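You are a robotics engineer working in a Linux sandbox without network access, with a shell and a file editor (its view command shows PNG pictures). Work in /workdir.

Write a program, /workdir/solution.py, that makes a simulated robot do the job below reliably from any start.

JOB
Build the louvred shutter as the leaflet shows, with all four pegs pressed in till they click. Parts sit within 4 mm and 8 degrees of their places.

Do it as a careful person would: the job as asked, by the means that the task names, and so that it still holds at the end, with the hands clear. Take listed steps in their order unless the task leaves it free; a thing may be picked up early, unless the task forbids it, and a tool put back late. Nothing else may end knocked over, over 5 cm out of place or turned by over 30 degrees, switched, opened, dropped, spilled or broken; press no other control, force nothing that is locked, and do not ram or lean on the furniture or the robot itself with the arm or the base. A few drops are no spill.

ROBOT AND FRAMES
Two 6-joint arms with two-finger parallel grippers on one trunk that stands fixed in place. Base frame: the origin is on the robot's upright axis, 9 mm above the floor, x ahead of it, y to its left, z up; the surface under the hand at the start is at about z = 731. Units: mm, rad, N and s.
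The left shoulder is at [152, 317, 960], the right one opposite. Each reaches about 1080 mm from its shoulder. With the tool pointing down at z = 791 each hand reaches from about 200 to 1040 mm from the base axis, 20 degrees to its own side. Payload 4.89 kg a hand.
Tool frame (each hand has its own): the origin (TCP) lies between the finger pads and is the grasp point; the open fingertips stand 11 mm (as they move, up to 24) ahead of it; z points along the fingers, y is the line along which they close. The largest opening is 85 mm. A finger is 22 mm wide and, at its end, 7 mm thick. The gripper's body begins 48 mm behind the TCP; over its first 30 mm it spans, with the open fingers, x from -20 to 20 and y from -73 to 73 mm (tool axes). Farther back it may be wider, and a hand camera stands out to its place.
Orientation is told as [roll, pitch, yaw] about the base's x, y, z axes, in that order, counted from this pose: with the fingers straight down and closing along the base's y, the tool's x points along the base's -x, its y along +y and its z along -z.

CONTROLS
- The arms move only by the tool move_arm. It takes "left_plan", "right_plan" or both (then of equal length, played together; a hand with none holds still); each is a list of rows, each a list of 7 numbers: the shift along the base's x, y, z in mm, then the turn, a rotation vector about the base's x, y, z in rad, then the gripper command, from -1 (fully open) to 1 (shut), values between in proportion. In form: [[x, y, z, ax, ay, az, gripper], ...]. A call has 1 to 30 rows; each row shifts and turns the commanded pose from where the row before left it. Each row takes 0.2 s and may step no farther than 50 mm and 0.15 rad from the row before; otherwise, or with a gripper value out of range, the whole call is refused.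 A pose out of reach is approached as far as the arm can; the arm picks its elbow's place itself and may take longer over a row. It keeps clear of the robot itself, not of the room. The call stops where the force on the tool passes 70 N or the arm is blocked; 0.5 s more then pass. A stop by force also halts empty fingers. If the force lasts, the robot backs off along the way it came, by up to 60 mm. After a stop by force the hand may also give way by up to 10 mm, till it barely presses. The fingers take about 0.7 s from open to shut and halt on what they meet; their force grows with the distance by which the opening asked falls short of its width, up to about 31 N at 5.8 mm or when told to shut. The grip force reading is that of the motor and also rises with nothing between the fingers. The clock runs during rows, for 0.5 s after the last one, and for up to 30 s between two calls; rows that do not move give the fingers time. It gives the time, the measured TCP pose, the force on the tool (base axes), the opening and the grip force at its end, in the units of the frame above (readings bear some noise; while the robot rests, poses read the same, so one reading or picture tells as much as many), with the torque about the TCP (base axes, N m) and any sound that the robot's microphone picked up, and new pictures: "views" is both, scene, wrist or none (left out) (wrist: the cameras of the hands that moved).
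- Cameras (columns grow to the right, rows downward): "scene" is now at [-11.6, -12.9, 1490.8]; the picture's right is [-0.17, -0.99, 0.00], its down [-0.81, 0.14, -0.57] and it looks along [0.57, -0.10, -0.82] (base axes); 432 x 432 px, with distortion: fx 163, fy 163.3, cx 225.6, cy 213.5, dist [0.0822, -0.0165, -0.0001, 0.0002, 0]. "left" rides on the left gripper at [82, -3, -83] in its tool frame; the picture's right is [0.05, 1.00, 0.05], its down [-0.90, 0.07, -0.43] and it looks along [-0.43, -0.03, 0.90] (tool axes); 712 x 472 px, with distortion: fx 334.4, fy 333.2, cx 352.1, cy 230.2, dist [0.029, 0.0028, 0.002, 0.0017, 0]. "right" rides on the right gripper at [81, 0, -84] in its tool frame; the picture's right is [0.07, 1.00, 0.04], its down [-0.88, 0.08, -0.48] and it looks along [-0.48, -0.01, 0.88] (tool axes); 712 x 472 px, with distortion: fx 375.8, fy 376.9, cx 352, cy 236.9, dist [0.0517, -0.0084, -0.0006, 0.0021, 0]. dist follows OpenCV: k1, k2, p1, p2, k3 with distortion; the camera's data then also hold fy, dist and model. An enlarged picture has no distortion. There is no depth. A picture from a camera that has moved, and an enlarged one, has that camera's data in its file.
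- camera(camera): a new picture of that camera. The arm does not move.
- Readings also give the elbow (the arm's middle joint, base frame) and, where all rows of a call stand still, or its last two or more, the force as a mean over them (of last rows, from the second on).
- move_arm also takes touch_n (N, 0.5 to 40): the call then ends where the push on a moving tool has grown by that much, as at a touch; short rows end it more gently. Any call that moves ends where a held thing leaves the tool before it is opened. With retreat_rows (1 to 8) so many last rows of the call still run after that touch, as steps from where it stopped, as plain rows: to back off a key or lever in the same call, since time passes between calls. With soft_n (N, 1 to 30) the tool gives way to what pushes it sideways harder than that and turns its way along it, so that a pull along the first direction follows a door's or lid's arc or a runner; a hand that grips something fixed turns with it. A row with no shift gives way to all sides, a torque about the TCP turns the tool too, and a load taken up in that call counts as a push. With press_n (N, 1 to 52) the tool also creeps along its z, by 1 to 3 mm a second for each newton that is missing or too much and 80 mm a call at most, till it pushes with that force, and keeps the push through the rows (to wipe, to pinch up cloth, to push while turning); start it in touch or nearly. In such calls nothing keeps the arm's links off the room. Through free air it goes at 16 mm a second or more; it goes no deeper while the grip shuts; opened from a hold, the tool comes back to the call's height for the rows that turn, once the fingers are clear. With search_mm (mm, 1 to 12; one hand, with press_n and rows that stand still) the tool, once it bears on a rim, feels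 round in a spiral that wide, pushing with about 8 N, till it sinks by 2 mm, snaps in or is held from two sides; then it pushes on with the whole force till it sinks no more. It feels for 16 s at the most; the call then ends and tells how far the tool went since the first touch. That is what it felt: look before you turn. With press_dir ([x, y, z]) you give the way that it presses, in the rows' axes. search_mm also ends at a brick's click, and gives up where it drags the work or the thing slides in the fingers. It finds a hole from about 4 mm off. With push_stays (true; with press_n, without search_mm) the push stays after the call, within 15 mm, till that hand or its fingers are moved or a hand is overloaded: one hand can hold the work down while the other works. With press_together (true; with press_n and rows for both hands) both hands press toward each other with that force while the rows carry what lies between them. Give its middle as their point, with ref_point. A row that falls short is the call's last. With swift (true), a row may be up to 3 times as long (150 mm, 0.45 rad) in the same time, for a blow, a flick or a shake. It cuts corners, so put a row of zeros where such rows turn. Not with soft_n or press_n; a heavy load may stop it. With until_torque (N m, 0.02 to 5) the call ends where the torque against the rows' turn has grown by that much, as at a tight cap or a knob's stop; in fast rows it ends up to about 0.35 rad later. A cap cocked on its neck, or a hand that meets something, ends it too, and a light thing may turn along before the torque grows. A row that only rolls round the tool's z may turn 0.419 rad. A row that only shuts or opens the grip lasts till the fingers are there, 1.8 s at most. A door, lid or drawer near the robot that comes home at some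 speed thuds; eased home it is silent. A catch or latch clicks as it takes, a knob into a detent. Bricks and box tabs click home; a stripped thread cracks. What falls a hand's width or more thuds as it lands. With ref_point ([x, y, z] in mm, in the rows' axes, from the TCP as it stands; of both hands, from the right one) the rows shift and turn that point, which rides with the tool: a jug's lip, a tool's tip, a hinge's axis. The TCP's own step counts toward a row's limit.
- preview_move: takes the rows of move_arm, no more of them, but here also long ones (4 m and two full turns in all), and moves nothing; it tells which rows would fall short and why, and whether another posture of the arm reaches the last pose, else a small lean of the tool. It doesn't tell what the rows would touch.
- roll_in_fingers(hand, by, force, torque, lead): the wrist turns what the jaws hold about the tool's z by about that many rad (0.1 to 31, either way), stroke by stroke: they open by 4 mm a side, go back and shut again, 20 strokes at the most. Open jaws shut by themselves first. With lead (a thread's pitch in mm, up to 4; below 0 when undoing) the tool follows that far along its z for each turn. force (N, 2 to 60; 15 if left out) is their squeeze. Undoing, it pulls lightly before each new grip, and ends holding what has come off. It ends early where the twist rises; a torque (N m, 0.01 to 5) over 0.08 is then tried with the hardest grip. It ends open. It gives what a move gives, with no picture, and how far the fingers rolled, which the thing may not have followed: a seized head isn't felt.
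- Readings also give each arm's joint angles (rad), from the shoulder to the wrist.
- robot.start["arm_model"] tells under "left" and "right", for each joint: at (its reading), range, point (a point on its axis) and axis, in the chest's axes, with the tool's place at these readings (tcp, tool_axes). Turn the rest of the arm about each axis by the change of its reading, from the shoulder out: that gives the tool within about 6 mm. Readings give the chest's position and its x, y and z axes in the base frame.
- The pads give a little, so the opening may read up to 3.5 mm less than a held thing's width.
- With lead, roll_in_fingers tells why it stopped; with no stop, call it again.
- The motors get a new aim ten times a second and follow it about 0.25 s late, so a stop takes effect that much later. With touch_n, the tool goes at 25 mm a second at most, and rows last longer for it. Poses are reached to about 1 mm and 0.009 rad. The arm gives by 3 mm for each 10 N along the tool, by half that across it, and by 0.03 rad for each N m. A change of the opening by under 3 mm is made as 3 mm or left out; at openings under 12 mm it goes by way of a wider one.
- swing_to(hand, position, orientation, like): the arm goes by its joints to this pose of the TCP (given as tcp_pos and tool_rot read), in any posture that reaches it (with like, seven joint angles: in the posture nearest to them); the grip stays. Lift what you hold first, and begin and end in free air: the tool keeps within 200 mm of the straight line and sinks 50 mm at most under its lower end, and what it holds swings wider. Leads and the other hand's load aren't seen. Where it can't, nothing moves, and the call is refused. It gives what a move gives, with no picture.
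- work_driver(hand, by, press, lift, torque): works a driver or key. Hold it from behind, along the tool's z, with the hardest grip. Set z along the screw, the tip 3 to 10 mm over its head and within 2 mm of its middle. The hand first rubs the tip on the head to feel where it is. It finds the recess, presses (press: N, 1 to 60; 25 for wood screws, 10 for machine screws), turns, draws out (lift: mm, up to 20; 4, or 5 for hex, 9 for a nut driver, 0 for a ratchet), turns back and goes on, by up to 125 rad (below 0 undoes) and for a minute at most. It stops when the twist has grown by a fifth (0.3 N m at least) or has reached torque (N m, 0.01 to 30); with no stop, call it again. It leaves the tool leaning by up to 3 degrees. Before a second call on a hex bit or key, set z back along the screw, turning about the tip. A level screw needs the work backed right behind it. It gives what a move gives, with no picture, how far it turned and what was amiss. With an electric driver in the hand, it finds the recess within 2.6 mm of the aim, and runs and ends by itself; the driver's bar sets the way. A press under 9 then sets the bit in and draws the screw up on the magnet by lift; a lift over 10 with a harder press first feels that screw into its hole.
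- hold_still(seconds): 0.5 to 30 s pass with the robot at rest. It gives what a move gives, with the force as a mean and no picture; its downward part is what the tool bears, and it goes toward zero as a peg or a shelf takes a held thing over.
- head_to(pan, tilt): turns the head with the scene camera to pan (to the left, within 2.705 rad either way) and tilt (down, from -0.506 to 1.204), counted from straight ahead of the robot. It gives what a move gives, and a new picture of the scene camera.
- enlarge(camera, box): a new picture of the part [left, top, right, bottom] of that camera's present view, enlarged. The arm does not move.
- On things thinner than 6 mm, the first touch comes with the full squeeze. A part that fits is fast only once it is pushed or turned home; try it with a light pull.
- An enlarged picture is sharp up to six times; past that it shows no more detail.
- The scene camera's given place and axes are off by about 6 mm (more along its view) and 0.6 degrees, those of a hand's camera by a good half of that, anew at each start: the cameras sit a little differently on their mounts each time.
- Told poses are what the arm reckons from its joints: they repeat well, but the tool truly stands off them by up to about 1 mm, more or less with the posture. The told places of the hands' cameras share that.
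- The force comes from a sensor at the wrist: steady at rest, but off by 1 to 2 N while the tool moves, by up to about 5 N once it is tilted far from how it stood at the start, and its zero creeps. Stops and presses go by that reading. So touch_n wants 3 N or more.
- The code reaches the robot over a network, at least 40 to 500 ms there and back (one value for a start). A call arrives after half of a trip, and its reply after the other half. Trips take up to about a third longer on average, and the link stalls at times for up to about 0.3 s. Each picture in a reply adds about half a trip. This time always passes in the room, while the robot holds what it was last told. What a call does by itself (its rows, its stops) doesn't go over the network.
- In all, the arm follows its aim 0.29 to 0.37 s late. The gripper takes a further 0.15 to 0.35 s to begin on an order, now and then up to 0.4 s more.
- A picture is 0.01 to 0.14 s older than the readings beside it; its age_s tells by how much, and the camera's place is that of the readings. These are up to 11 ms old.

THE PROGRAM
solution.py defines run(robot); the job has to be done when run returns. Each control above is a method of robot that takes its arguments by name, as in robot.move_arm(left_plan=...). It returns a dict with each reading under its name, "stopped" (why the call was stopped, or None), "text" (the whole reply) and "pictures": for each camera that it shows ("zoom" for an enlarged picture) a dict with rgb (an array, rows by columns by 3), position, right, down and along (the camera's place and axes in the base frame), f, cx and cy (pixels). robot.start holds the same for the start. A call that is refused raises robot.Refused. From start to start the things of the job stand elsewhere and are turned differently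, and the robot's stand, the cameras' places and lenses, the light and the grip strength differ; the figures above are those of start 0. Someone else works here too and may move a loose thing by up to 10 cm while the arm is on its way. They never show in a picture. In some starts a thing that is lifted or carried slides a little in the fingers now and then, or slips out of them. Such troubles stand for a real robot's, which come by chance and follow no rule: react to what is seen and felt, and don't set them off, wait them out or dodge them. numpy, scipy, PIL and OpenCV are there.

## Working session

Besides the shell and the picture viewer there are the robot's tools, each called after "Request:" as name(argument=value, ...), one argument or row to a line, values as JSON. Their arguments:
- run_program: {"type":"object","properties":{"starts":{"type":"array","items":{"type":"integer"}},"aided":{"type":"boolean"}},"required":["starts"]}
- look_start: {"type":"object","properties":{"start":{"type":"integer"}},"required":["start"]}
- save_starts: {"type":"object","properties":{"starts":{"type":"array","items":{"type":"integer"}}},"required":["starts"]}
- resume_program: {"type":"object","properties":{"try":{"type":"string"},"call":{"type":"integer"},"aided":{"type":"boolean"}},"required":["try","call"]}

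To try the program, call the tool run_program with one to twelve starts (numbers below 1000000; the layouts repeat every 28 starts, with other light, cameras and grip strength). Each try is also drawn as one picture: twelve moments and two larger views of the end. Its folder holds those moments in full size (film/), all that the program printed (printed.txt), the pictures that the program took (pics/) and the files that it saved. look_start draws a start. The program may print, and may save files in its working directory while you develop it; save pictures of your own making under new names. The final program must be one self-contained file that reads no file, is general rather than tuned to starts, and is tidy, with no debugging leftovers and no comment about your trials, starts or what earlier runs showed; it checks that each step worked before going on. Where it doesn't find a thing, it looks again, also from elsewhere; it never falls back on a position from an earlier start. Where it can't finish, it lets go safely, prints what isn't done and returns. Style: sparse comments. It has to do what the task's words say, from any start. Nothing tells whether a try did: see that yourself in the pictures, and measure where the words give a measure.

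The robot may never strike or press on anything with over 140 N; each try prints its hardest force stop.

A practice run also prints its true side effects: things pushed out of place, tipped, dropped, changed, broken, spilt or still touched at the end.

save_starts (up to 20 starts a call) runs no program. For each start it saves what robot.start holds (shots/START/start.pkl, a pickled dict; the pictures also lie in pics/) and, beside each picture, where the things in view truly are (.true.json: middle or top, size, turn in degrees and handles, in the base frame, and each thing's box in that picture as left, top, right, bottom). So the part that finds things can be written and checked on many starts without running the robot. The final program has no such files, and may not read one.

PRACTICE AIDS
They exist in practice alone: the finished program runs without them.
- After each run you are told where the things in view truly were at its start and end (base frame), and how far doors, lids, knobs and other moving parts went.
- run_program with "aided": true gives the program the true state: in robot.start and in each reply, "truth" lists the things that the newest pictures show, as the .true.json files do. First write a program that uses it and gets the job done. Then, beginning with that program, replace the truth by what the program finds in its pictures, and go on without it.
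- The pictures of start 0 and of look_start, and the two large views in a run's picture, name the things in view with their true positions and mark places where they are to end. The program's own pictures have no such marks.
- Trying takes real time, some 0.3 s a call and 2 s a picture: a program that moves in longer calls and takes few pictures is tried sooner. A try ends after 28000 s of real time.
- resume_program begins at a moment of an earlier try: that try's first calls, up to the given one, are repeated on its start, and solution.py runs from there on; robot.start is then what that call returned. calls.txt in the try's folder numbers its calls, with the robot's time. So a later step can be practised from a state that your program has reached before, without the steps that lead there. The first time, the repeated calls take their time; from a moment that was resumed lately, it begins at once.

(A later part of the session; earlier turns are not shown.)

```bash
cd /workdir && cat src/60_robot.py dev/debug.py dev/show.py dev/ed.py
```

```text
# ------------------------------------------------------------------- robot

class Camera:
    def __init__(self, robot, name, hands, hand=None):
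        self.robot, self.name, self.hands, self.hand = robot, name, hands, hand
        self.lens = View(robot.start["pictures"][name])
        self.bracket = inv(hand.pose) @ self.lens.told if hand else None
        self.mount = np.zeros(6)

    def told(self):
        return self.hand.pose @ self.bracket if self.hand else self.lens.told

    def view(self, reply, key):
        view = View(reply["pictures"][key])
        view.pose = nudged(view.told, self.mount)
        view.blinds = [box for hand in self.hands for box in hand.blinds()]
        return view

    def look(self):
        return self.view(self.robot.camera(camera=self.name), self.name)

    def enlarge(self, middle, share):
        half = self.lens.size / 2 * np.clip(share, 1 / 6, 1)
        middle = np.clip(middle, half, self.lens.size - half)
        box = np.r_[middle - half, middle + half].tolist()
        return self.view(self.robot.enlarge(camera=self.name, box=box), "zoom")

    def zoom(self, points, margin):
        """A picture that shows the points with a margin in mm."""
        pose = nudged(self.told(), self.mount)
        around = np.reshape(points, (-1, 1, 3)) + margin * np.r_[pose[:3, :2].T, -pose[:3, :2].T]
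        pixels = np.clip(self.lens.project(around.reshape(-1, 3), pose), 0, self.lens.size)
        share = (np.ptp(pixels, axis=0) / self.lens.size).max()
        return self.look() if share > 0.9 else self.enlarge((pixels.min(0) + pixels.max(0)) / 2, share)

    def frames(self, points, opening):
        """Whether points, given in the tool's axes, show in this hand camera."""
        pose = nudged(self.bracket, self.mount)
        return self.lens.inside(self.lens.project(points, pose), 25) & ~hidden(points, at(pose), hand_boxes(opening), 1)


class Hand:
    def __init__(self, robot, name, side, hands):
        self.robot, self.name = robot, name
        self.linkage = Linkage(side, (60, 420 * side, 960))
        self.read(robot.start)
        self.camera = Camera(robot, name, hands, self)
        self.asked = WIDEST
        self.touched = False
        self.load = self.hold = self.width = self.lost_at = self.way_out = None

    def read(self, reply):
        self.pose = shift(reply[self.name + "_tcp_pos"])
        self.pose[:3, :3] = Rotation.from_euler("xyz", reply[self.name + "_tool_rot"]).as_matrix() @ DOWN[:3, :3]
        self.opening = reply[self.name + "_opening"]
        self.force = np.array(reply[self.name + "_contact_force"], float)

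    def arm_boxes(self, pose):
        return [Box(shift(centre), np.full(3, 0.8 * radius)) for centre, radius in zip(*self.linkage.spheres(pose))]

    def blinds(self):
        return [box.moved(self.pose) for box in hand_boxes(self.opening)] + self.arm_boxes(self.pose)

    def carried(self):
        return Part(self.load, self.pose @ self.hold).boxes() if self.load else []

    def bulk(self):
        return self.blinds() + self.carried() + [CAMERA_BODY.moved(self.pose)]

    def gap(self, poses, opening, boxes, laden=False):
        """The room that hand and arm would have at each pose, less a margin."""
        points, radii = hand_spheres(opening)
        if laden and self.load:
            load = place(self.hold, self.load.hull)
            points, radii = np.r_[points, load], np.r_[radii, np.zeros(len(load))]
        joints, girths = self.linkage.spheres(poses)
        return np.minimum(clearance(place(poses, points), 1.1 * radii + 0.4, boxes), clearance(joints, girths + 12, boxes))

    def play(self, poses, rest=0, **options):
        """Moves through the poses, one row each, and gives the last reply."""
        poses = np.concatenate([self.pose[None], poses])
        poses = np.concatenate([poses, np.repeat(poses[-1:], rest, 0)])
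        rows = np.c_[(*step_between(poses[:-1], poses[1:]), np.full(len(poses) - 1, 1 - 2 * self.asked / WIDEST))].round(6)
        for first in range(0, len(rows), 30):
            reply = self.robot.move_arm(**{self.name + "_plan": rows[first:first + 30].tolist()}, **options)
            self.read(reply)
            if self.load and (self.opening < self.width - 4.5 or "left the tool" in (reply["stopped"] or "")):
                self.load, self.lost_at = None, at(self.pose)
                raise Setback("a part slipped from the fingers")
            if reply["stopped"]:
                break
        return reply

    def line(self, target, pace=30, rest=0, **options):
        move, rotation = step_between(self.pose, target)
        move, rotation = move.round(), rotation * (length(rotation) > 0.006)  # the arm takes no finer steps
        count = int(max(length(move), 250 * length(rotation)) / pace) + 1
        share = np.arange(1, count + 1)[:, None] / count
        return self.play(stepped(self.pose, share * move, share * rotation), rest, **options)

    def feel(self, target, force=4):
        """Moves gently till something is touched, and gives the distance that was left."""
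        self.touched = bool(self.line(target, 4, touch_n=force)["stopped"])
        return length(at(target) - at(self.pose))

    def jaws(self, opening):
        self.asked = min(opening, WIDEST)
        self.play(self.pose[None], 1)

    def take(self, part, width):
        self.load, self.hold, self.width, self.lost_at = part.shape, inv(self.pose) @ part.pose, width, None
        self.hold[1, 3] = 0

    def release(self, extra):
        self.load = None
        self.jaws(self.width + extra)

    def back_out(self):
        way, self.way_out = self.way_out, None
        if way is not None:
            self.line(shift(way) @ self.pose, 12)




import time as _time, pickle as _pickle, traceback as _tb, sys as _sys
np.set_printoptions(precision=1,suppress=True,linewidth=220)
_f=open('log.txt','w'); _t0=_time.time(); _S=dict(n=0,clock=0,job=None,pic=0,truth=None,depth=0)
def LOG(*a): print(f"[{_S['n']} {_S['clock']:.0f}s r{_time.time()-_t0:.0f}]",*a,file=_f,flush=True)
_NAMES={id(v):k for k,v in list(globals().items()) if isinstance(v,(Solid,Turned))}
def _pose(T): return f"{at(T)} r{np.degrees(Rotation.from_matrix(T[:3,:3]).as_rotvec())}"
class _Spy:
    def __init__(s,r): s._r=r; s.start=r.start; s.Refused=r.Refused
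    def __getattr__(s,name):
        f=getattr(s._r,name)
        def call(**k):
            rep=f(**k); _S['n']+=1; _S['clock']=rep.get('clock',_S['clock'])
            if 'truth' in rep and rep.get('pictures'): _S['truth']=rep['truth']
            odd=[l for l in rep['text'].split('\n') if not l.startswith(('clock','left','right','chest','head','stopped'))] if name=='move_arm' else []
            if rep.get('stopped') or odd:
                h='left' if 'left_plan' in k else 'right'
                LOG('  !',h,(rep.get('stopped') or '').replace('the force on the tool changed by as much as was asked; the commanded pose now lies on the row\'s line, as far along as the tool got','touch')[:200],odd or '','F',rep.get(h+'_contact_force'),'op',rep.get(h+'_opening'))
            return rep
        return call
_fit=fit
_WHO=set(Job.__dict__)|set(Scout.__dict__)
def fit(views,shape,pose,spread,reach=6,others=()):
    P,sup=_fit(views,shape,pose,spread,reach,others); who=_sys._getframe(1).f_code.co_name
    if who in _WHO and not who.startswith('spot_'): _note(who,views,shape,pose,P,sup,others); _S['sup']=sup; _S['P0']=pose
    return P,sup
_best=best_fit
def best_fit(views,shape,poses,spread,reach,others=(),*a):
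    poses=list(poses); P,sup=_best(views,shape,poses,spread,reach,others,*a); who=_sys._getframe(1).f_code.co_name
    if P is not None and who in _WHO and who!='spot_slats': _note(who,views,shape,poses[0],P,sup,others)
    return P,sup
def _pack(v): return dict(v.__dict__,image=cv2.imencode('.jpg',v.image.astype(np.uint8),[1,97,cv2.IMWRITE_JPEG_SAMPLING_FACTOR,0x111111])[1].tobytes(),blinds=[(b.pose,b.half) for b in v.blinds])
def _note(who,views,shape,pose,P,sup,others):
    nm=_NAMES.get(id(shape),'WORK'); tr=''
    c=[t for t in _S['truth'] or [] if t['name'].endswith(nm.lower())]
    if c: tr='true '+str(min((place(inv(P),np.array(t['centre'])) for t in c),key=length))
    if who in('calibrate','spot_frame','find_leaflet','find_board') and sup>.5: return
    LOG('  fit',who,nm,f'{sup:.2f}','d',_pose(inv(pose)@P),tr); j=_S['job']
    _pickle.dump(dict(who=who,shape=nm,views=[_pack(v) for v in views],pose=pose,P=P,sup=sup,others=[(b.pose,b.half) for b in others],truth=_S['truth'],table=j.table,
        parts=[(_NAMES[id(p.shape)],p.pose) for p in j.parts()],built=[(_NAMES[id(p.shape)],p.pose) for p in j.built],hands=[(h.pose,h.opening,h.hold if h.load else None) for h in j.hands]),open(f"f{_S['n']:03d}_{who}.pkl",'wb'))
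def _wrap(cls,name,after):
    f=getattr(cls,name,None)
    if not f: return
    def g(self,*a,**k):
        try: r=f(self,*a,**k)
        except (Setback,_S['Refused']) as e:
            if not getattr(e,'told',0): LOG('SETBACK' if not isinstance(e,OutOfSight) else 'unseen',name,e); e.told=1
            raise
        t=after(self,r,*a,**k)
        if t is not None: LOG(name,t)
        return r
    setattr(cls,name,g)
def _feel(h,r,T,*a,**k):
    j=_S['job']; return f"left {at(T)-at(h.pose)} F{h.force}"+(f" load {at(inv(j.frame.pose)@h.pose@h.hold)}" if h.load else '')
def _tilt(T): return f'tilt {np.degrees(np.arccos(-T[2,2])):.0f} cam {T[:3,0]}'
_wrap(Hand,'feel',_feel)
_wrap(Hand,'play',lambda h,r,*a,**k:f"PRESS {at(h.pose)} F{h.force} op {h.opening} "+str({q:r[q] for q in r if not q.startswith(('left','right','chest','head','text','truth','pictures','clock'))}) if 'press_n' in k else None)
_wrap(Hand,'jaws',lambda h,r,o:f'{h.name} {o:.0f} -> {h.opening} at {at(h.pose)} {_tilt(h.pose)}')
_wrap(Bench,'__init__',lambda j,r,*a:_S.update(job=j))
_wrap(Job,'survey',lambda j,r:f"{_pose(j.frame.pose)} loose {[_NAMES[id(p.shape)][:2] for p in j.loose]} {[_NAMES[id(k)] for k in j.fixtures]}")
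_wrap(Job,'find',lambda j,r,sh:f"{_NAMES[id(sh)]} missing {j.missing(sh)} "+' '.join(str(at(p.pose).round().astype(int)) for p in j.of_kind(sh)))
_wrap(Job,'plan_pick',lambda j,r,kind,seats:f"{r[0].name} {at(r[1].pose)} grasp {r[2]} {at(kind.grasps[r[2]])} w{kind.widths[r[2]]} {_tilt(r[1].pose@kind.grasps[r[2]])}")
_wrap(Job,'plan_handover',lambda j,r,*a:f"{_pose(r[0])} {r[1:]}")
_wrap(Job,'fill',lambda j,r:f"DONE {len(j.built)}")
_wrap(Job,'haul',lambda j,r,p,m:f"{_NAMES[id(p.shape)]} {m} -> {j.hauled[p]}")
def _stray(j,r,views,shape,near):
    P=r if r is not None else shift(j.above(near,0)); _note('stray',views,shape,shift(j.above(near,0)),P,_fit(views,shape,P,np.full(6,1e-3),1.2,j.boxes())[1],j.boxes()); return 'none' if r is None else _pose(r)
_wrap(Job,'stray',_stray)
for _n in('travel','grip','peer','pick','bring','regroup','withdraw'): _wrap(Job,_n,lambda *a,**k:None)
_run=run
def run(robot):
    _S['Refused']=robot.Refused
    try: _run(_Spy(robot))
    except Exception: LOG(_tb.format_exc()); print('EXC',_tb.format_exc()[-150:])
    LOG('end')
"""show.py out.png scale pkl... : overlays of dumped fits"""
import sys; sys.path.insert(0,'/workdir/dev')
from data import *
def unpack(f):
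    d=pickle.load(open(f,'rb')); vs=[]
    for p in d['views']:
        v=View.__new__(View); v.__dict__.update(p); v.image=cv2.imdecode(np.frombuffer(p['image'],np.uint8),1).astype(np.float32); v.blinds=[Box(*b) for b in p['blinds']]; vs.append(v)
    d['views']=vs; d['others']=[Box(*b) for b in d['others']]
    for k in('parts','built'): d[k]=[Part(globals()[n],P) for n,P in d[k]]
    d['name']=d['shape']; d['shape']=globals().get(d['shape']) or dressed(d['built'])
    return d
if __name__=='__main__':
    ims=[]
    for f in sys.argv[3:]:
        d=unpack(f)
        for v in d['views']:
            im=bgr(v)
            try: drawm(im,v,d['shape'],d['P'],d['others'])
            except Exception as e: print(e)
            cv2.putText(im,f[-28:]+f" {d['sup']:.2f}",(5,18),0,.55,(0,255,255),2); ims.append(im)
    sheet(ims,sys.argv[1],2 if len(ims)<5 else 3,float(sys.argv[2]))
import glob
def sub(f,a,b,n=1):
    f=glob.glob(f'/workdir/src/{f}*')[0] if f.isdigit() else f
    s=open(f).read(); assert a in s,(f,a); open(f,'w').write(s.replace(a,b,n))
def method(f,name,new):
    """replace a def (method or function) by name"""
    import re
    f=glob.glob(f'/workdir/src/{f}*')[0] if f.isdigit() else f
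    s=open(f).read(); m=re.search(r'^( *)def '+name+r'\(.*?\n(?=\n*(?:\1(?! )\S|\S|\Z))',s,re.S|re.M); assert m,name
    open(f,'w').write(s[:m.start()]+new.lstrip('\n')+s[m.end():] if new else s[:m.start()]+s[m.end():].lstrip('\n'))
```

```bash
cd /workdir && for d in runs/017_*; do echo "== $d"; grep -n "SETBACK" $d/log.txt | cut -c1-160 | awk '{print}' | head -30; done
```

```text
== runs/017_start0
== runs/017_start1
198:[353 694s r992] SETBACK grip the fingers met something
== runs/017_start13
150:[237 482s r672] SETBACK fill the strip does not sit in its place
187:[289 582s r825] SETBACK fill the strip does not sit in its place
210:[330 667s r949] SETBACK fill the strip does not sit in its place
232:[359 722s r1046] SETBACK fill the strip does not sit in its place
235:[363 728s r1053] SETBACK fill the frame is not where it was
239:[372 745s r1073] SETBACK regroup the frame is not where it was
243:[381 762s r1092] SETBACK regroup the frame is not where it was
247:[391 780s r1111] SETBACK regroup the frame is not where it was
251:[400 798s r1133] SETBACK regroup the frame is not where it was
255:[409 815s r1151] SETBACK regroup the frame is not where it was
259:[418 831s r1171] SETBACK regroup the frame is not where it was
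== runs/017_start14
169:[252 516s r739] SETBACK bring the strip did not go in
187:[273 570s r832] SETBACK fill the strip does not sit in its place
209:[300 619s r909] SETBACK fill the strip does not sit in its place
274:[661 1421s r1892] SETBACK plan_pick no peg can be gripped
307:[872 1895s r2438] SETBACK plan_pick no peg can be gripped
313:[969 2093s r2657] SETBACK plan_pick no peg was found
330:[1063 2297s r2876] SETBACK bring the peg did not go in
== runs/017_start15
110:[178 380s r542] SETBACK plan_pick no slat can be gripped
138:[220 466s r662] SETBACK plan_pick no slat can be gripped
180:[287 598s r854] SETBACK fill the strip does not sit in its place
== runs/017_start16
231:[375 806s r1238] SETBACK pick the peg is not where it was
== runs/017_start18
66:[126 314s r424] SETBACK play a part slipped from the fingers
180:[303 771s r1035] SETBACK bring the slat's place is out of reach
== runs/017_start24
12:[53 115s r156] SETBACK bring the slat did not go in
62:[110 241s r357] SETBACK bring the slat did not go in
168:[243 536s r784] SETBACK fill the slat does not sit in its place
224:[336 736s r1059] SETBACK fill the strip does not sit in its place
253:[395 873s r1242] SETBACK pick the strip is not where it was
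279:[452 1006s r1415] SETBACK fill the strip does not sit in its place
282:[456 1012s r1422] SETBACK fill the frame is not where it was
286:[465 1028s r1440] SETBACK regroup the frame is not where it was
290:[474 1044s r1458] SETBACK regroup the frame is not where it was
294:[483 1062s r1476] SETBACK regroup the frame is not where it was
298:[492 1078s r1492] SETBACK regroup the frame is not where it was
302:[501 1094s r1509] SETBACK regroup the frame is not where it was
306:[510 1110s r1525] SETBACK regroup the frame is not where it was
310:[519 1126s r1543] SETBACK regroup the frame is not where it was
== runs/017_start4
223:[352 688s r1022] SETBACK travel no free way for the arm
264:[426 861s r1326] SETBACK bring the peg's place is out of reach
294:[476 998s r1571] SETBACK bring the peg's place is out of reach
322:[520 1104s r1773] SETBACK bring the peg's place is out of reach
346:[558 1198s r1911] SETBACK bring the peg's place is out of reach
368:[592 1278s r2023] SETBACK bring the peg's place is out of reach
392:[630 1383s r2163] SETBACK bring the peg's place is out of reach
414:[664 1468s r2286] SETBACK bring the peg's place is out of reach
438:[701 1556s r2419] SETBACK bring the peg's place is out of reach
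460:[737 1643s r2543] SETBACK bring the peg's place is out of reach
484:[774 1732s r2671] SETBACK bring the peg's place is out of reach
== runs/017_start6
== runs/017_start65
36:[79 163s r255] SETBACK bring the slat did not go in
264:[390 823s r1328] SETBACK play a part slipped from the fingers
== runs/017_start8
148:[231 519s r711] SETBACK fill the strip does not sit in its place
165:[265 597s r815] SETBACK bring the strip did not go in
174:[276 624s r865] SETBACK bring the strip did not go in
183:[287 650s r911] SETBACK bring the strip did not go in
192:[300 686s r972] SETBACK bring the strip did not go in
201:[312 720s r1030] SETBACK bring the strip did not go in
210:[323 750s r1082] SETBACK bring the strip did not go in
219:[335 782s r1136] SETBACK bring the strip did not go in
228:[347 816s r1191] SETBACK bring the strip did not go in
237:[358 842s r1238] SETBACK bring the strip did not go in
```

```bash
cd /workdir && cat src/40_shapes.py src/50_seeing.py
```

```text
# ------------------------------------------------------------------ shapes

def ramp(v, low, high):
    return np.clip((v - low) / (high - low), 0, 1)


def white(rgb):
    top = rgb.max(-1) + 1
    return ramp(rgb.min(-1) / top, 0.52, 0.74) * 1.25 * np.log(np.maximum(top / 50, 1))


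def teal(rgb):
    cool = rgb[..., 1:].min(-1)
    return ramp((cool - rgb[..., 0]) / (rgb.max(-1) + 12), 0.13, 0.3)


def reddish(rgb):
    r, g, b = np.moveaxis(rgb, -1, 0) + 10
    return 4 * np.log(np.maximum(r / g / 1.25, 1)) * ramp((g - b + 6) / (abs(r - b) + 6), -0.02, 0.06)


def rim(corners, spacing, up=Z):
    """Edge samples (point, tangent, outward) round a face whose corners run anticlockwise."""
    rows = []
    for a, b in zip(np.array(corners, float), np.roll(corners, -1, 0)):
        count = max(round(length(b - a) / spacing), 4 if length(b - a) > 1.9 else 1)
        rows += [(a + (b - a) * (k + 0.5) / count, unit(b - a), np.cross(unit(b - a), up)) for k in range(count)]
    return np.array(rows)


def hole_rim(centre, side=1):
    return rim(centre + 4.3 * turn(Z, -side * np.arange(16) * np.pi / 8)[:, :3, 0], 2, side * Z)


def face_rim(box, up, spacing):
    a = np.roll(abs(up), 1)
    b = np.cross(up, a)
    corners = np.array([up + a + b, up - a + b, up - a - b, up + a - b]) * box.half
    return rim(place(box.pose, corners), spacing, box.pose[:3, :3] @ up)


class Solid:
    """Boxes that are known in pictures by the rims of some of their faces."""

    ends = ()

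    def __init__(self, boxes, colour, rims):
        self.boxes, self.colour, self.edges = boxes, colour, np.concatenate(rims)
        self.hull = self.edges[::4, 0]

    def outline(self, eye):
        p, along, out = np.swapaxes(self.edges, 0, 1)
        return self.edges[((unit(eye - p) * np.cross(out, along)).sum(-1) > 0.25) & ~hidden(p, eye, self.boxes)]


class Slab(Solid):
    """A box with rounded edges that is known by its silhouette."""

    def __init__(self, box, colour, rounding, spacing):
        core, self.rounding = Box(box.pose, box.half - rounding), rounding
        super().__init__([box], colour, [face_rim(core, s * up, spacing) for up in (X, Y, Z) for s in (-1, 1)])

    def outline(self, eye):
        p, along, out = np.swapaxes(self.edges, 0, 1)
        away = unit(np.cross(along, eye - p))
        last_seen = (((eye - p) * np.cross(out, along)).sum(-1) > 0) & (((eye - p) * out).sum(-1) <= 0)
        return np.stack([p + self.rounding * away, along, away], 1)[last_seen]


class Turned:
    """A round shape about z, made of convex pieces given as (height, radius) lists."""

    ends = ()

    def __init__(self, pieces, spacing):
        spokes = turn(Z, np.arange(40) * np.pi / 20)[:, :3, 0]
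        self.clouds = [np.concatenate([z * Z + r * spokes for z, r in piece]) for piece in pieces]
        self.boxes = [Box.between(c.min(0), c.max(0)) for c in self.clouds]
        self.hull = np.concatenate(self.clouds)[::10]
        self.colour, self.spacing = reddish, spacing

    def outline(self, eye):
        axes = axes_pose(eye, (0.3, 0.5, 0.8), -eye)[:3, :3]

        def flat(points):
            q = (points - eye) @ axes
            return (q[:, :2] / q[:, 2:] * length(eye)).astype(np.float32)

        rings = [c[cv2.convexHull(flat(c), returnPoints=False)[:, 0]] for c in self.clouds]
        rows = []
        for ring in rings:
            closed = np.concatenate([ring, ring[:1]])
            run = np.r_[0, np.cumsum(length(np.diff(flat(closed), axis=0)))]
            marks = np.arange(0, run[-1], self.spacing)
            k = np.searchsorted(run, marks, "right") - 1
            along = closed[k + 1] - closed[k]
            p = closed[k] + along * ((marks - run[k]) / (run[k + 1] - run[k]))[:, None]
            out = unit(np.cross(unit(along), eye - p))
            out *= np.sign((out * (p - ring.mean(0))).sum(-1, keepdims=True))
            clear = np.ones(len(p), bool)
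            for other in map(flat, rings):
                side, to = np.roll(other, -1, 0) - other, flat(p + 0.5 * out)[:, None] - other
                left = side[:, 0] * to[..., 1] > side[:, 1] * to[..., 0]
                clear &= left.any(1) & ~left.all(1)
            rows.append(np.stack([p, np.cross(out, unit(eye - p)), out], 1)[clear])
        return np.concatenate(rows)


def both_sides(low, high, mirror):
    return [Box.between(low, high), Box.between(np.multiply(low, mirror), np.multiply(high, mirror))]


def frame_shape():
    boxes = (both_sides((136, -120, 0), (160, 120, 46), (-1, 1, 1))
             + both_sides((-136, 76, 0), (136, 116.5, RAIL_TOP), (1, -1, 1))
             + both_sides((-136, 116.5, 0), (136, 120, 46), (1, -1, 1)))
    teeth = [(seat[0, 3] + x, y, RAIL_TOP) for seat in SLAT_SEATS for x, y in ((6.7, 76), (6.7, 89), (19.3, 89), (19.3, 76))]
    side = np.array([(-136, 76, RAIL_TOP), *teeth, (136, 76, RAIL_TOP)])
    window = rim([*side, *side[::-1] * (1, -1, 1)], 6)
    window[abs(window[:, 0, 0]) > 135.9, 0, 2] = 46
    outer = face_rim(Box.between((-160, -120, 0), (160, 120, 46)), Z, 6)
    return Solid(boxes, white, [window, outer, *map(hole_rim, HOLES)])


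def strip_shape():
    box = Box(np.eye(4), (135, 20, 6))
    holes = [hole_rim(np.array((x, 0, 6 * s)), s) for x in (-100, 100) for s in (-1, 1)]
    return Solid([box], white, [face_rim(box, Z, 5), face_rim(box, -Z, 5), *holes])


def board_shape(boxes, holes=()):
    return Solid(boxes, None, [*(face_rim(box, Z, 6) for box in boxes), *map(hole_rim, holes)])


SLOT_LEAN = np.radians(35)
RAIL_TOP = 42
HOLES = grid((-100, 100), (-96, 96), (RAIL_TOP,))
SLAT_SEATS = [shift((30 * k - 105, 0, 23.3)) @ turn(Y, SLOT_LEAN) for k in range(8)]
STRIP_SEATS = [shift((0, y, 48)) for y in (-96, 96)]

FRAME, STRIP = frame_shape(), strip_shape()
SLAT = Slab(Box(np.eye(4), (3, 88, 20)), teal, 1.6, 4)
STRIP.ends, SLAT.ends = (X, -X), (Y, -Y)
PEG_STEM, PEG_HEAD = ((-19, 2), (-15, 3.85), (5, 3.85)), ((5, 8), (16.5, 8), (19, 6))
PEG, KNOB = Turned([PEG_STEM, PEG_HEAD], 1.5), Turned([PEG_HEAD], 1.5)
LEAFLET = Slab(Box(shift(4 * Z) @ turn(Y, 0.48) @ shift(148.5 * Z), (0.9, 210, 148.5)), white, 0, 12)
RACK = board_shape([Box.between((-139, -105, 0), (139, 105, 10)), *both_sides((-139, 62, 10), (139, 74, 24), (1, -1, 1))])
TRAY = board_shape([Box.between((-100, -145, 0), (100, 145, 10)), Box.between((40, -110, 10), (70, 110, 36)),
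                    *both_sides((-85, 53, 10), (15, 63, 18), (1, -1, 1))], grid((55,), (-90, -30, 30, 90), (36,)))


class Part:
    def __init__(self, shape, pose):
        self.shape, self.pose = shape, pose

    def boxes(self):
        return [box.moved(self.pose) for box in self.shape.boxes]


def dressed(built):
    """The frame's shape with the parts that are in it."""
    strips = [np.concatenate([place(part.pose, STRIP.edges[:, :1]), STRIP.edges[:, 1:] @ part.pose[:3, :3].T], 1)
              for part in built if part.shape is STRIP]
    return Solid(FRAME.boxes + [box for part in built for box in part.boxes()], white, [FRAME.edges, *strips])


# ------------------------------------------------------------------ seeing

def harmonics(angle, signed):
    return np.stack([f(n * angle) for n in ((1, 3) if signed else (2, 4)) for f in (np.cos, np.sin)], -1) * (0.8, 0.8, 0.6, 0.6)


def edge_field(image, colour):
    """Strength and direction of edges: those that lead out of a colour, or any if none is given."""
    values = colour(image)[..., None] if colour else np.log(image + 20)
    gx, gy = (ndimage.gaussian_filter(values, (1, 1, 0), order) for order in ((0, 1, 0), (1, 0, 0)))
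    if colour:
        strength = np.hypot(gx, gy)
        return harmonics(np.arctan2(-gy, -gx)[..., 0], True) * strength / np.hypot(strength, 0.15)
    gx, gy = (g - ndimage.gaussian_filter(g, (1.5, 1.5, 0)) for g in (gx, gy))
    double = ndimage.gaussian_filter(np.stack([(gx * gx - gy * gy).sum(-1), 2 * (gx * gy).sum(-1)], -1), (0.7, 0.7, 0))
    return harmonics(heading(double) / 2, False) * (length(double) / (length(double) + 0.0015))[..., None]


def sweep(views, shape, stances, centre, half, cell, block=400, apart=30, others=(), by_colour=True):
    """Slides the shape, in each stance, over a level area. Gives (score, pose) of the best places."""
    eye, count = at(views[0].pose), np.maximum(np.ceil(2 * np.ones(2) * half / block), 1).astype(int)
    colour = shape.colour if by_colour else None
    side = np.ceil(2 * np.ones(2) * half / count / cell).astype(int)
    reach = max(length(box.corners()).max() for box in shape.boxes)
    slant = (length((centre - eye)[:2]) + np.max(half)) / (eye[2] - centre[2])
    pad = int(reach * np.hypot(1, min(slant, 1.5)) / cell) + 3
    origin = centre - cell * np.r_[side * count / 2 + pad, 0]
    columns, rows = side * count + 2 * pad
    ground = origin + cell * np.stack([*np.meshgrid(np.arange(columns), np.arange(rows)), np.zeros((rows, columns))], -1)
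    field, best_margin = np.zeros((rows, columns, 4), np.float32), np.zeros((rows, columns))
    for view in views:
        pixels = view.project(ground)
        margin = ndimage.distance_transform_cdt(np.pad(view.sees(ground, others), 1))[1:-1, 1:-1]
        smooth = cv2.GaussianBlur(view.image, None, max(0.4 * cell / view.pixel_mm(centre), 0.5))
        use = margin > np.maximum(best_margin, 2)
        field[use], best_margin[use] = edge_field(view.sample(pixels, smooth), colour)[use], margin[use]

    def dropped(points):
        return (eye + (points - eye) * ((centre[2] - eye[2]) / np.minimum(points[:, 2] - eye[2], -1))[:, None])[:, :2]

    scores = np.zeros((count[1] * side[1], count[0] * side[0]), np.float32)
    choice = np.zeros(scores.shape, int)
    for i, j in grid(range(count[0]), range(count[1])).astype(int) * side:
        window = np.ascontiguousarray(field[j:j + side[1] + 2 * pad, i:i + side[0] + 2 * pad])
        middle = origin[:2] + cell * (np.array((i, j)) + side / 2 + pad)
        here = np.s_[j:j + side[1], i:i + side[0]]
        for k, stance in enumerate(stances if window.any() else ()):
            pose = shift((*middle, 0)) @ stance
            p, along, out = np.swapaxes(shape.outline(place(inv(pose), eye)), 0, 1)
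            spots, normals = edge_normals(lambda q: dropped(place(pose, q)), p, along, out)
            spots = np.clip((spots - middle) / cell + pad, 0, 2 * pad).round().astype(int)
            low, high = spots.min(0), spots.max(0)
            kernel = np.zeros((*(high - low + 1)[::-1], 4), np.float32)
            np.add.at(kernel, tuple((spots - low).T[::-1]), harmonics(heading(normals), colour) / len(p))
            score = cv2.matchTemplate(window[low[1]:high[1] + side[1], low[0]:high[0] + side[0]], kernel, cv2.TM_CCORR)
            choice[here][score > scores[here]] = k
            scores[here] = np.maximum(scores[here], score)
    peaks = np.argwhere((scores == ndimage.maximum_filter(scores, int(2 * apart / cell) | 1)) & (scores > 0.1))
    peaks = sorted(peaks, key=lambda ji: -scores[tuple(ji)])[:80]
    return [(scores[j, i], shift(ground[j + pad, i + pad] * (1, 1, 0)) @ stances[choice[j, i]]) for j, i in peaks]


def edge_normals(project, points, along, out):
    spots = project(points)
    normals = unit(project(points + 0.2 * along) - spots)[:, ::-1] * (1, -1)
    return spots, normals * np.sign((normals * (project(points + 0.2 * out) - spots)).sum(-1, keepdims=True))


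class Match:
    """Where a view shows the edges of a shape that is expected within reach mm of a pose."""

    def __init__(self, view, shape, pose, reach, others=()):
        edges = shape.outline(place(inv(pose), at(view.pose)))
        for sideways in (-1.5, 1.5):
            edges = edges[view.sees(place(pose, edges[:, 0] + sideways * edges[:, 2]), others)]
        self.view, self.points, self.outward, self.sought = view, edges[:, 0], edges[:, 2], len(edges)
        spots, self.normals = edge_normals(lambda q: view.project(place(pose, q)), *np.swapaxes(edges, 0, 1))
        self.scale = np.maximum(view.depth(place(pose, self.points)), 20) / view.focal[0]
        pitch = np.maximum(reach / self.scale / 8, 0.5)
        steps = np.arange(-14, 15)
        across = (pitch[:, None] * self.normals)[:, None, None]
        lines = spots[:, None, None] + across * steps[:, None] + across[..., ::-1] * (1, -1) * np.arange(-2, 3)[:, None, None]
        profile = view.sample(lines).mean(1)
        slope = length(ndimage.gaussian_filter1d(profile, 1, 1, 1))
        contrast = np.maximum(slope - ndimage.uniform_filter1d(slope, 15, 1), 0) / (length(profile) + 20)
        merit = contrast / (contrast + 0.03) * (slope == ndimage.maximum_filter1d(slope, 3, 1))
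        if shape.colour:
            inside = shape.colour(profile)
            inside = np.exp(2 * (inside - inside.max(1, keepdims=True))) if shape.colour is white else inside
            step = np.roll(inside, 3, 1) - np.roll(inside, -3, 1) * (0.6 if shape.colour is teal else 1)
            merit *= np.clip(step + 0.6 * (shape.colour is reddish), 0, 1)
        k = np.argmax((merit * np.exp(-(steps / 10) ** 2))[:, 4:-4], 1) + 4
        n = np.arange(len(k))
        before, peak, after = slope[n, k - 1], slope[n, k], slope[n, k + 1]
        fine = np.clip(0.5 * (after - before) / np.maximum(2 * peak - before - after, 1e-6), -0.5, 0.5)
        self.pixels = spots + self.normals * (pitch * (steps[k] + fine))[:, None]
        self.trust = ramp(merit[n, k], 0.1, 0.35) * view.inside(self.pixels)
        self.blur = 0.25 + 0.35 * self.scale

    def misses(self, pose, camera=None):
        """Distances from the found edges, in units of their accuracy."""
        return ((self.view.project(place(pose, self.points), camera) - self.pixels) * self.normals).sum(-1) * self.scale / self.blur

    def agreeing(self, pose, camera=None):
        return self.trust * np.exp(-(self.misses(pose, camera) / 2) ** 2)


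def solve(misses, trust, spread, start, softness):
    """Robust least squares with a prior of the given spread around zero."""
    x = start.copy()
    for _ in range(4):
        r = misses(x)
        J = np.stack([(misses(x + 0.001 * step) - r) / 0.001 for step in np.diag(spread)], 1)
        w = 0.2 * trust / (1 + (r / softness) ** 2) ** 2
        x -= spread * np.linalg.solve(J.T @ (w[:, None] * J) + np.eye(len(x)), J.T @ (w * r) + x / spread)
    return x


def fit(views, shape, pose, spread, reach=6, others=()):
    """Lays the shape on its edges. The spread tells how far it may be off, along and about its own axes.

    Gives the pose and the share of its visible outline that the views confirm, marked down for each end that they don't.
    """
    spread, d = np.array(spread, float), np.zeros(6)
    for width in np.geomspace(max(reach, 1.2), 1.2, 3 + (reach > 3) + (reach > 8)):
        matches = [Match(view, shape, nudged(pose, d), width, others) for view in views]
        if sum(m.sought for m in matches) < 12:
            return pose, 0.0
        d = solve(lambda x: np.concatenate([m.misses(nudged(pose, x)) for m in matches]),
                  np.concatenate([m.trust for m in matches]), spread, d,
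                  np.maximum(width / np.concatenate([m.blur for m in matches]), 2.5))
    pose = nudged(pose, d)
    support = np.concatenate([m.agreeing(pose) for m in matches]).mean()
    matches = [Match(view, shape, pose, 3.5, others) for view in views if shape.ends]
    for end in shape.ends:
        trust = np.concatenate([m.trust[m.outward @ end > 0.3] for m in matches])
        support *= np.interp(trust.mean(), (0.1, 0.4), (0.5, 1)) if len(trust) > 2 else 1
    return pose, support


def sliding(shape, normal, play, wobble=0.6):
    """The spread of a shape that can slide and turn on a plane, given by its normal in the shape's axes."""
    across = abs(normal) > 0.7
    levers = length(np.cross(np.eye(3)[:, None], shape.hull)).max(1)
    spread = np.r_[np.where(across, 0.6, play), np.where(across, play, wobble) / levers]
    return spread * (1, 1, 1, 1, 1, FIXED if shape is PEG else 1)


def distinct(shape, found):
    """Of (merit, pose) pairs, those that do not lie in a better one."""
    kept = []
    for merit, pose in sorted(found, key=lambda f: -f[0]):
        if all(box.distance(at(pose)) > 6 for _, other in kept for box in Part(shape, other).boxes()):
            kept.append((merit, pose))
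    return kept


def best_fit(views, shape, poses, spread, reach, others=(), enough=1):
    best = None, 0.0
    for pose in poses:
        best = max(fit(views, shape, pose, spread, reach, others), best, key=lambda found: found[1])
        if best[1] > enough:
            break
    return best


def adjust_mount(sightings, frame, frame_spread, mount_spread):
    """The frame pose and the camera's correction that explain all (view, fitted pose) pairs, and the least support."""
    matches = [Match(view, FRAME, pose, 1.2) for view, pose in sightings]
    spread = np.r_[frame_spread, mount_spread]
    x = np.zeros(12)
    for softness in (200, 6, 3):
        x = solve(lambda x: np.concatenate([m.misses(nudged(frame, x), nudged(m.view.told, x[6:])) for m in matches]),
                  0.3 * np.concatenate([m.trust for m in matches]), spread, x, softness)
    frame = nudged(frame, x)
    return frame, x[6:], min(m.agreeing(frame, nudged(m.view.told, x[6:])).sum() / max(m.sought, 1) for m in matches)


def stands_out(views, pose, others):
    """Near 1 where a peg's outline encloses something redder than what lies on every side of it."""
    view = min(views, key=lambda v: length(v.project(at(pose)) / v.size - 0.5))
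    p, _, out = np.swapaxes(PEG.outline(place(inv(pose), at(view.pose))), 0, 1)
    seen = view.sees(place(pose, p - 2 * out), others)
    if seen.sum() < 20:
        return 0.0
    p, out = p[seen], out[seen]
    inner, *outer = (view.sample(view.project(place(pose, p + k * out))) for k in (-2, 2.5, 6))
    redder = np.clip((reddish(inner) - reddish(np.array(outer))) / 0.4, -1, 1).mean(0)
    sides = np.maximum(out @ out[::4].T, 0) ** 4
    return ramp((redder @ sides / sides.sum(0)).min(), -0.3, 0.9) * ramp(inner[:, 0], 25, 50).mean()


def peg_hints(views, table, centre, half, others):
    """Gives (merit, pose) of what looks like a lying or standing peg."""
    lying = flat_pose((0, 0, table + 12), np.radians(np.arange(0, 360, 15))) @ turn(Y, np.pi / 2)
    found = []
    for shape, stances, level in ((PEG, lying, 12), (KNOB, [shift((0, 0, table + 31))], 43)):
        hits = sweep(views, shape, stances, np.r_[centre[:2], table + level], half, 1.5, 260, 10, others)
        hits = sorted(((score * stands_out(views, pose, others), pose) for score, pose in hits), key=lambda h: -h[0])
        for merit, pose in hits[:10]:
            pose, support = fit(views, PEG, pose, (2, 2, 2, 0.15, 0.15, FIXED), 2, others)
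            found.append((support * np.sqrt(merit * stands_out(views, pose, others)), pose))
    return found


def peg_close_up(view, centre, half, others):
    """The most peg-like thing near a point: its pose, but for its distance, and its merit."""
    lying = flat_pose(centre[2] * Z, np.radians(np.arange(0, 360, 7.5))) @ turn(Y, np.pi / 2)
    best = None, 0.0
    for by_colour, (shape, stances) in itertools.product((False, True), ((PEG, lying), (KNOB, [shift((centre[2] - 12) * Z)]))):
        for _, pose in sweep([view], shape, stances, centre, half, 0.6, 100, 2, others, by_colour)[:3]:
            pose, support = fit([view], PEG, pose, (8, 8, 8, 0.25, 0.25, FIXED), 2, others)
            merit = support * (0.7 + 0.3 * stands_out([view], pose, others))
            best = max(best, (pose, merit), key=lambda b: b[1])
    return best


def patches(views, colour, centre, half, others):
    """Middles of the areas of a colour on a level, largest first."""
    ground = centre + np.stack(np.meshgrid(*(np.arange(-h, h, 3.0) for h in half), 0.0), -1)[:, :, 0]
    mask = np.any([view.sees(ground, others) & (colour(view.sample(view.project(ground))) > 0.8) for view in views], 0)
    labels, count = ndimage.label(ndimage.binary_dilation(mask, iterations=7))
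    groups = sorted((ground[mask & (labels == k + 1)] for k in range(count)), key=len, reverse=True)
    return [np.percentile(group, (2, 98), axis=0).mean(0) for group in groups if len(group) > 40]


def surplus(view, colour, known):
    """1 where a picture shows the colour and no known box accounts for it, -1 where it shows another."""
    covered = np.zeros(view.image.shape[:2], np.uint8)
    for box in known:
        if view.depth(box.corners()).min() > 20:
            cv2.fillConvexPoly(covered, cv2.convexHull(view.project(box.corners()).round().astype(np.int32)), 1)
    covered = cv2.dilate(covered, np.ones((5, 5), np.uint8))
    return np.where(colour(view.image) > 0.5, 1 - 0.9 * covered, -ramp(view.image.max(-1), 10, 40)).astype(np.float32)


def fill_silhouettes(views, shape, centre, known, others, rng):
    """Poses, in any attitude above a point of the table, in which the shape covers most surplus colour."""
    cell, size = 3, np.array((140, 140, 40))
    origin = centre - cell * np.r_[size[:2] / 2, 2]
    voxels = origin + cell * np.moveaxis(np.indices(size, np.float32), 0, -1)
    values = np.stack([view.sample(view.project(voxels), surplus(view, shape.colour, known)) * view.sees(voxels, others)
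                       for view in views], -1)
    values[voxels[..., 2] < centre[2]] = -2
    for box in others:
        low, high = np.clip((np.percentile(box.corners(), (0, 100), axis=0) - origin) / cell + 1, 0, size).astype(int)
        near = tuple(map(slice, low, high))
        values[near][box.distance(voxels[near]) < 0] = -0.7
    half = shape.boxes[0].half
    body = grid(*((np.arange(n) + 0.5) * 2 / n - 1 for n in np.ceil(half ** 0.6 / 1.1 - 1).astype(int))) * half
    laid = turn(Z, np.pi / 2 * half.argmax())
    eyes = np.array([at(view.pose) for view in views])

    def poses(u):
        return flat_pose(u[:, :3], u[:, 3]) @ turn(Y, u[:, 4]) @ turn(X, u[:, 5]) @ laid

    def cover(T):
        index = np.clip(((place(T, body) - origin) / cell).round().astype(int), 0, size - 1)
        areas = abs(unit(eyes - at(T)[:, None]) @ T[:, :3, :3]) @ (half.min() / half)
        return (values[tuple(np.moveaxis(index, -1, 0))].mean(1) * areas).mean(1)

    odds = np.maximum(values.mean(-1), 1e-3).ravel().astype(float) ** 3
    found = []
    for _ in range(5):
        u = np.c_[voxels.reshape(-1, 3)[rng.choice(len(odds), 3000, p=odds / odds.sum())], rng.normal(0, (9, 0.15, 9), (3000, 3))]
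        for heat in np.geomspace(1, 0.05, 22):
            u = u[np.argsort(-cover(poses(u)))[:60]]
            u = np.r_[u, np.repeat(u, 10, 0) + heat * rng.normal(0, (12, 12, 10, 0.12, 0.1, 0.6), (600, 6)) * rng.random((600, 1))]
        found.append(poses(u[:1]))
    return [T[0] for T in found if cover(T)[0] > 0.1]
```

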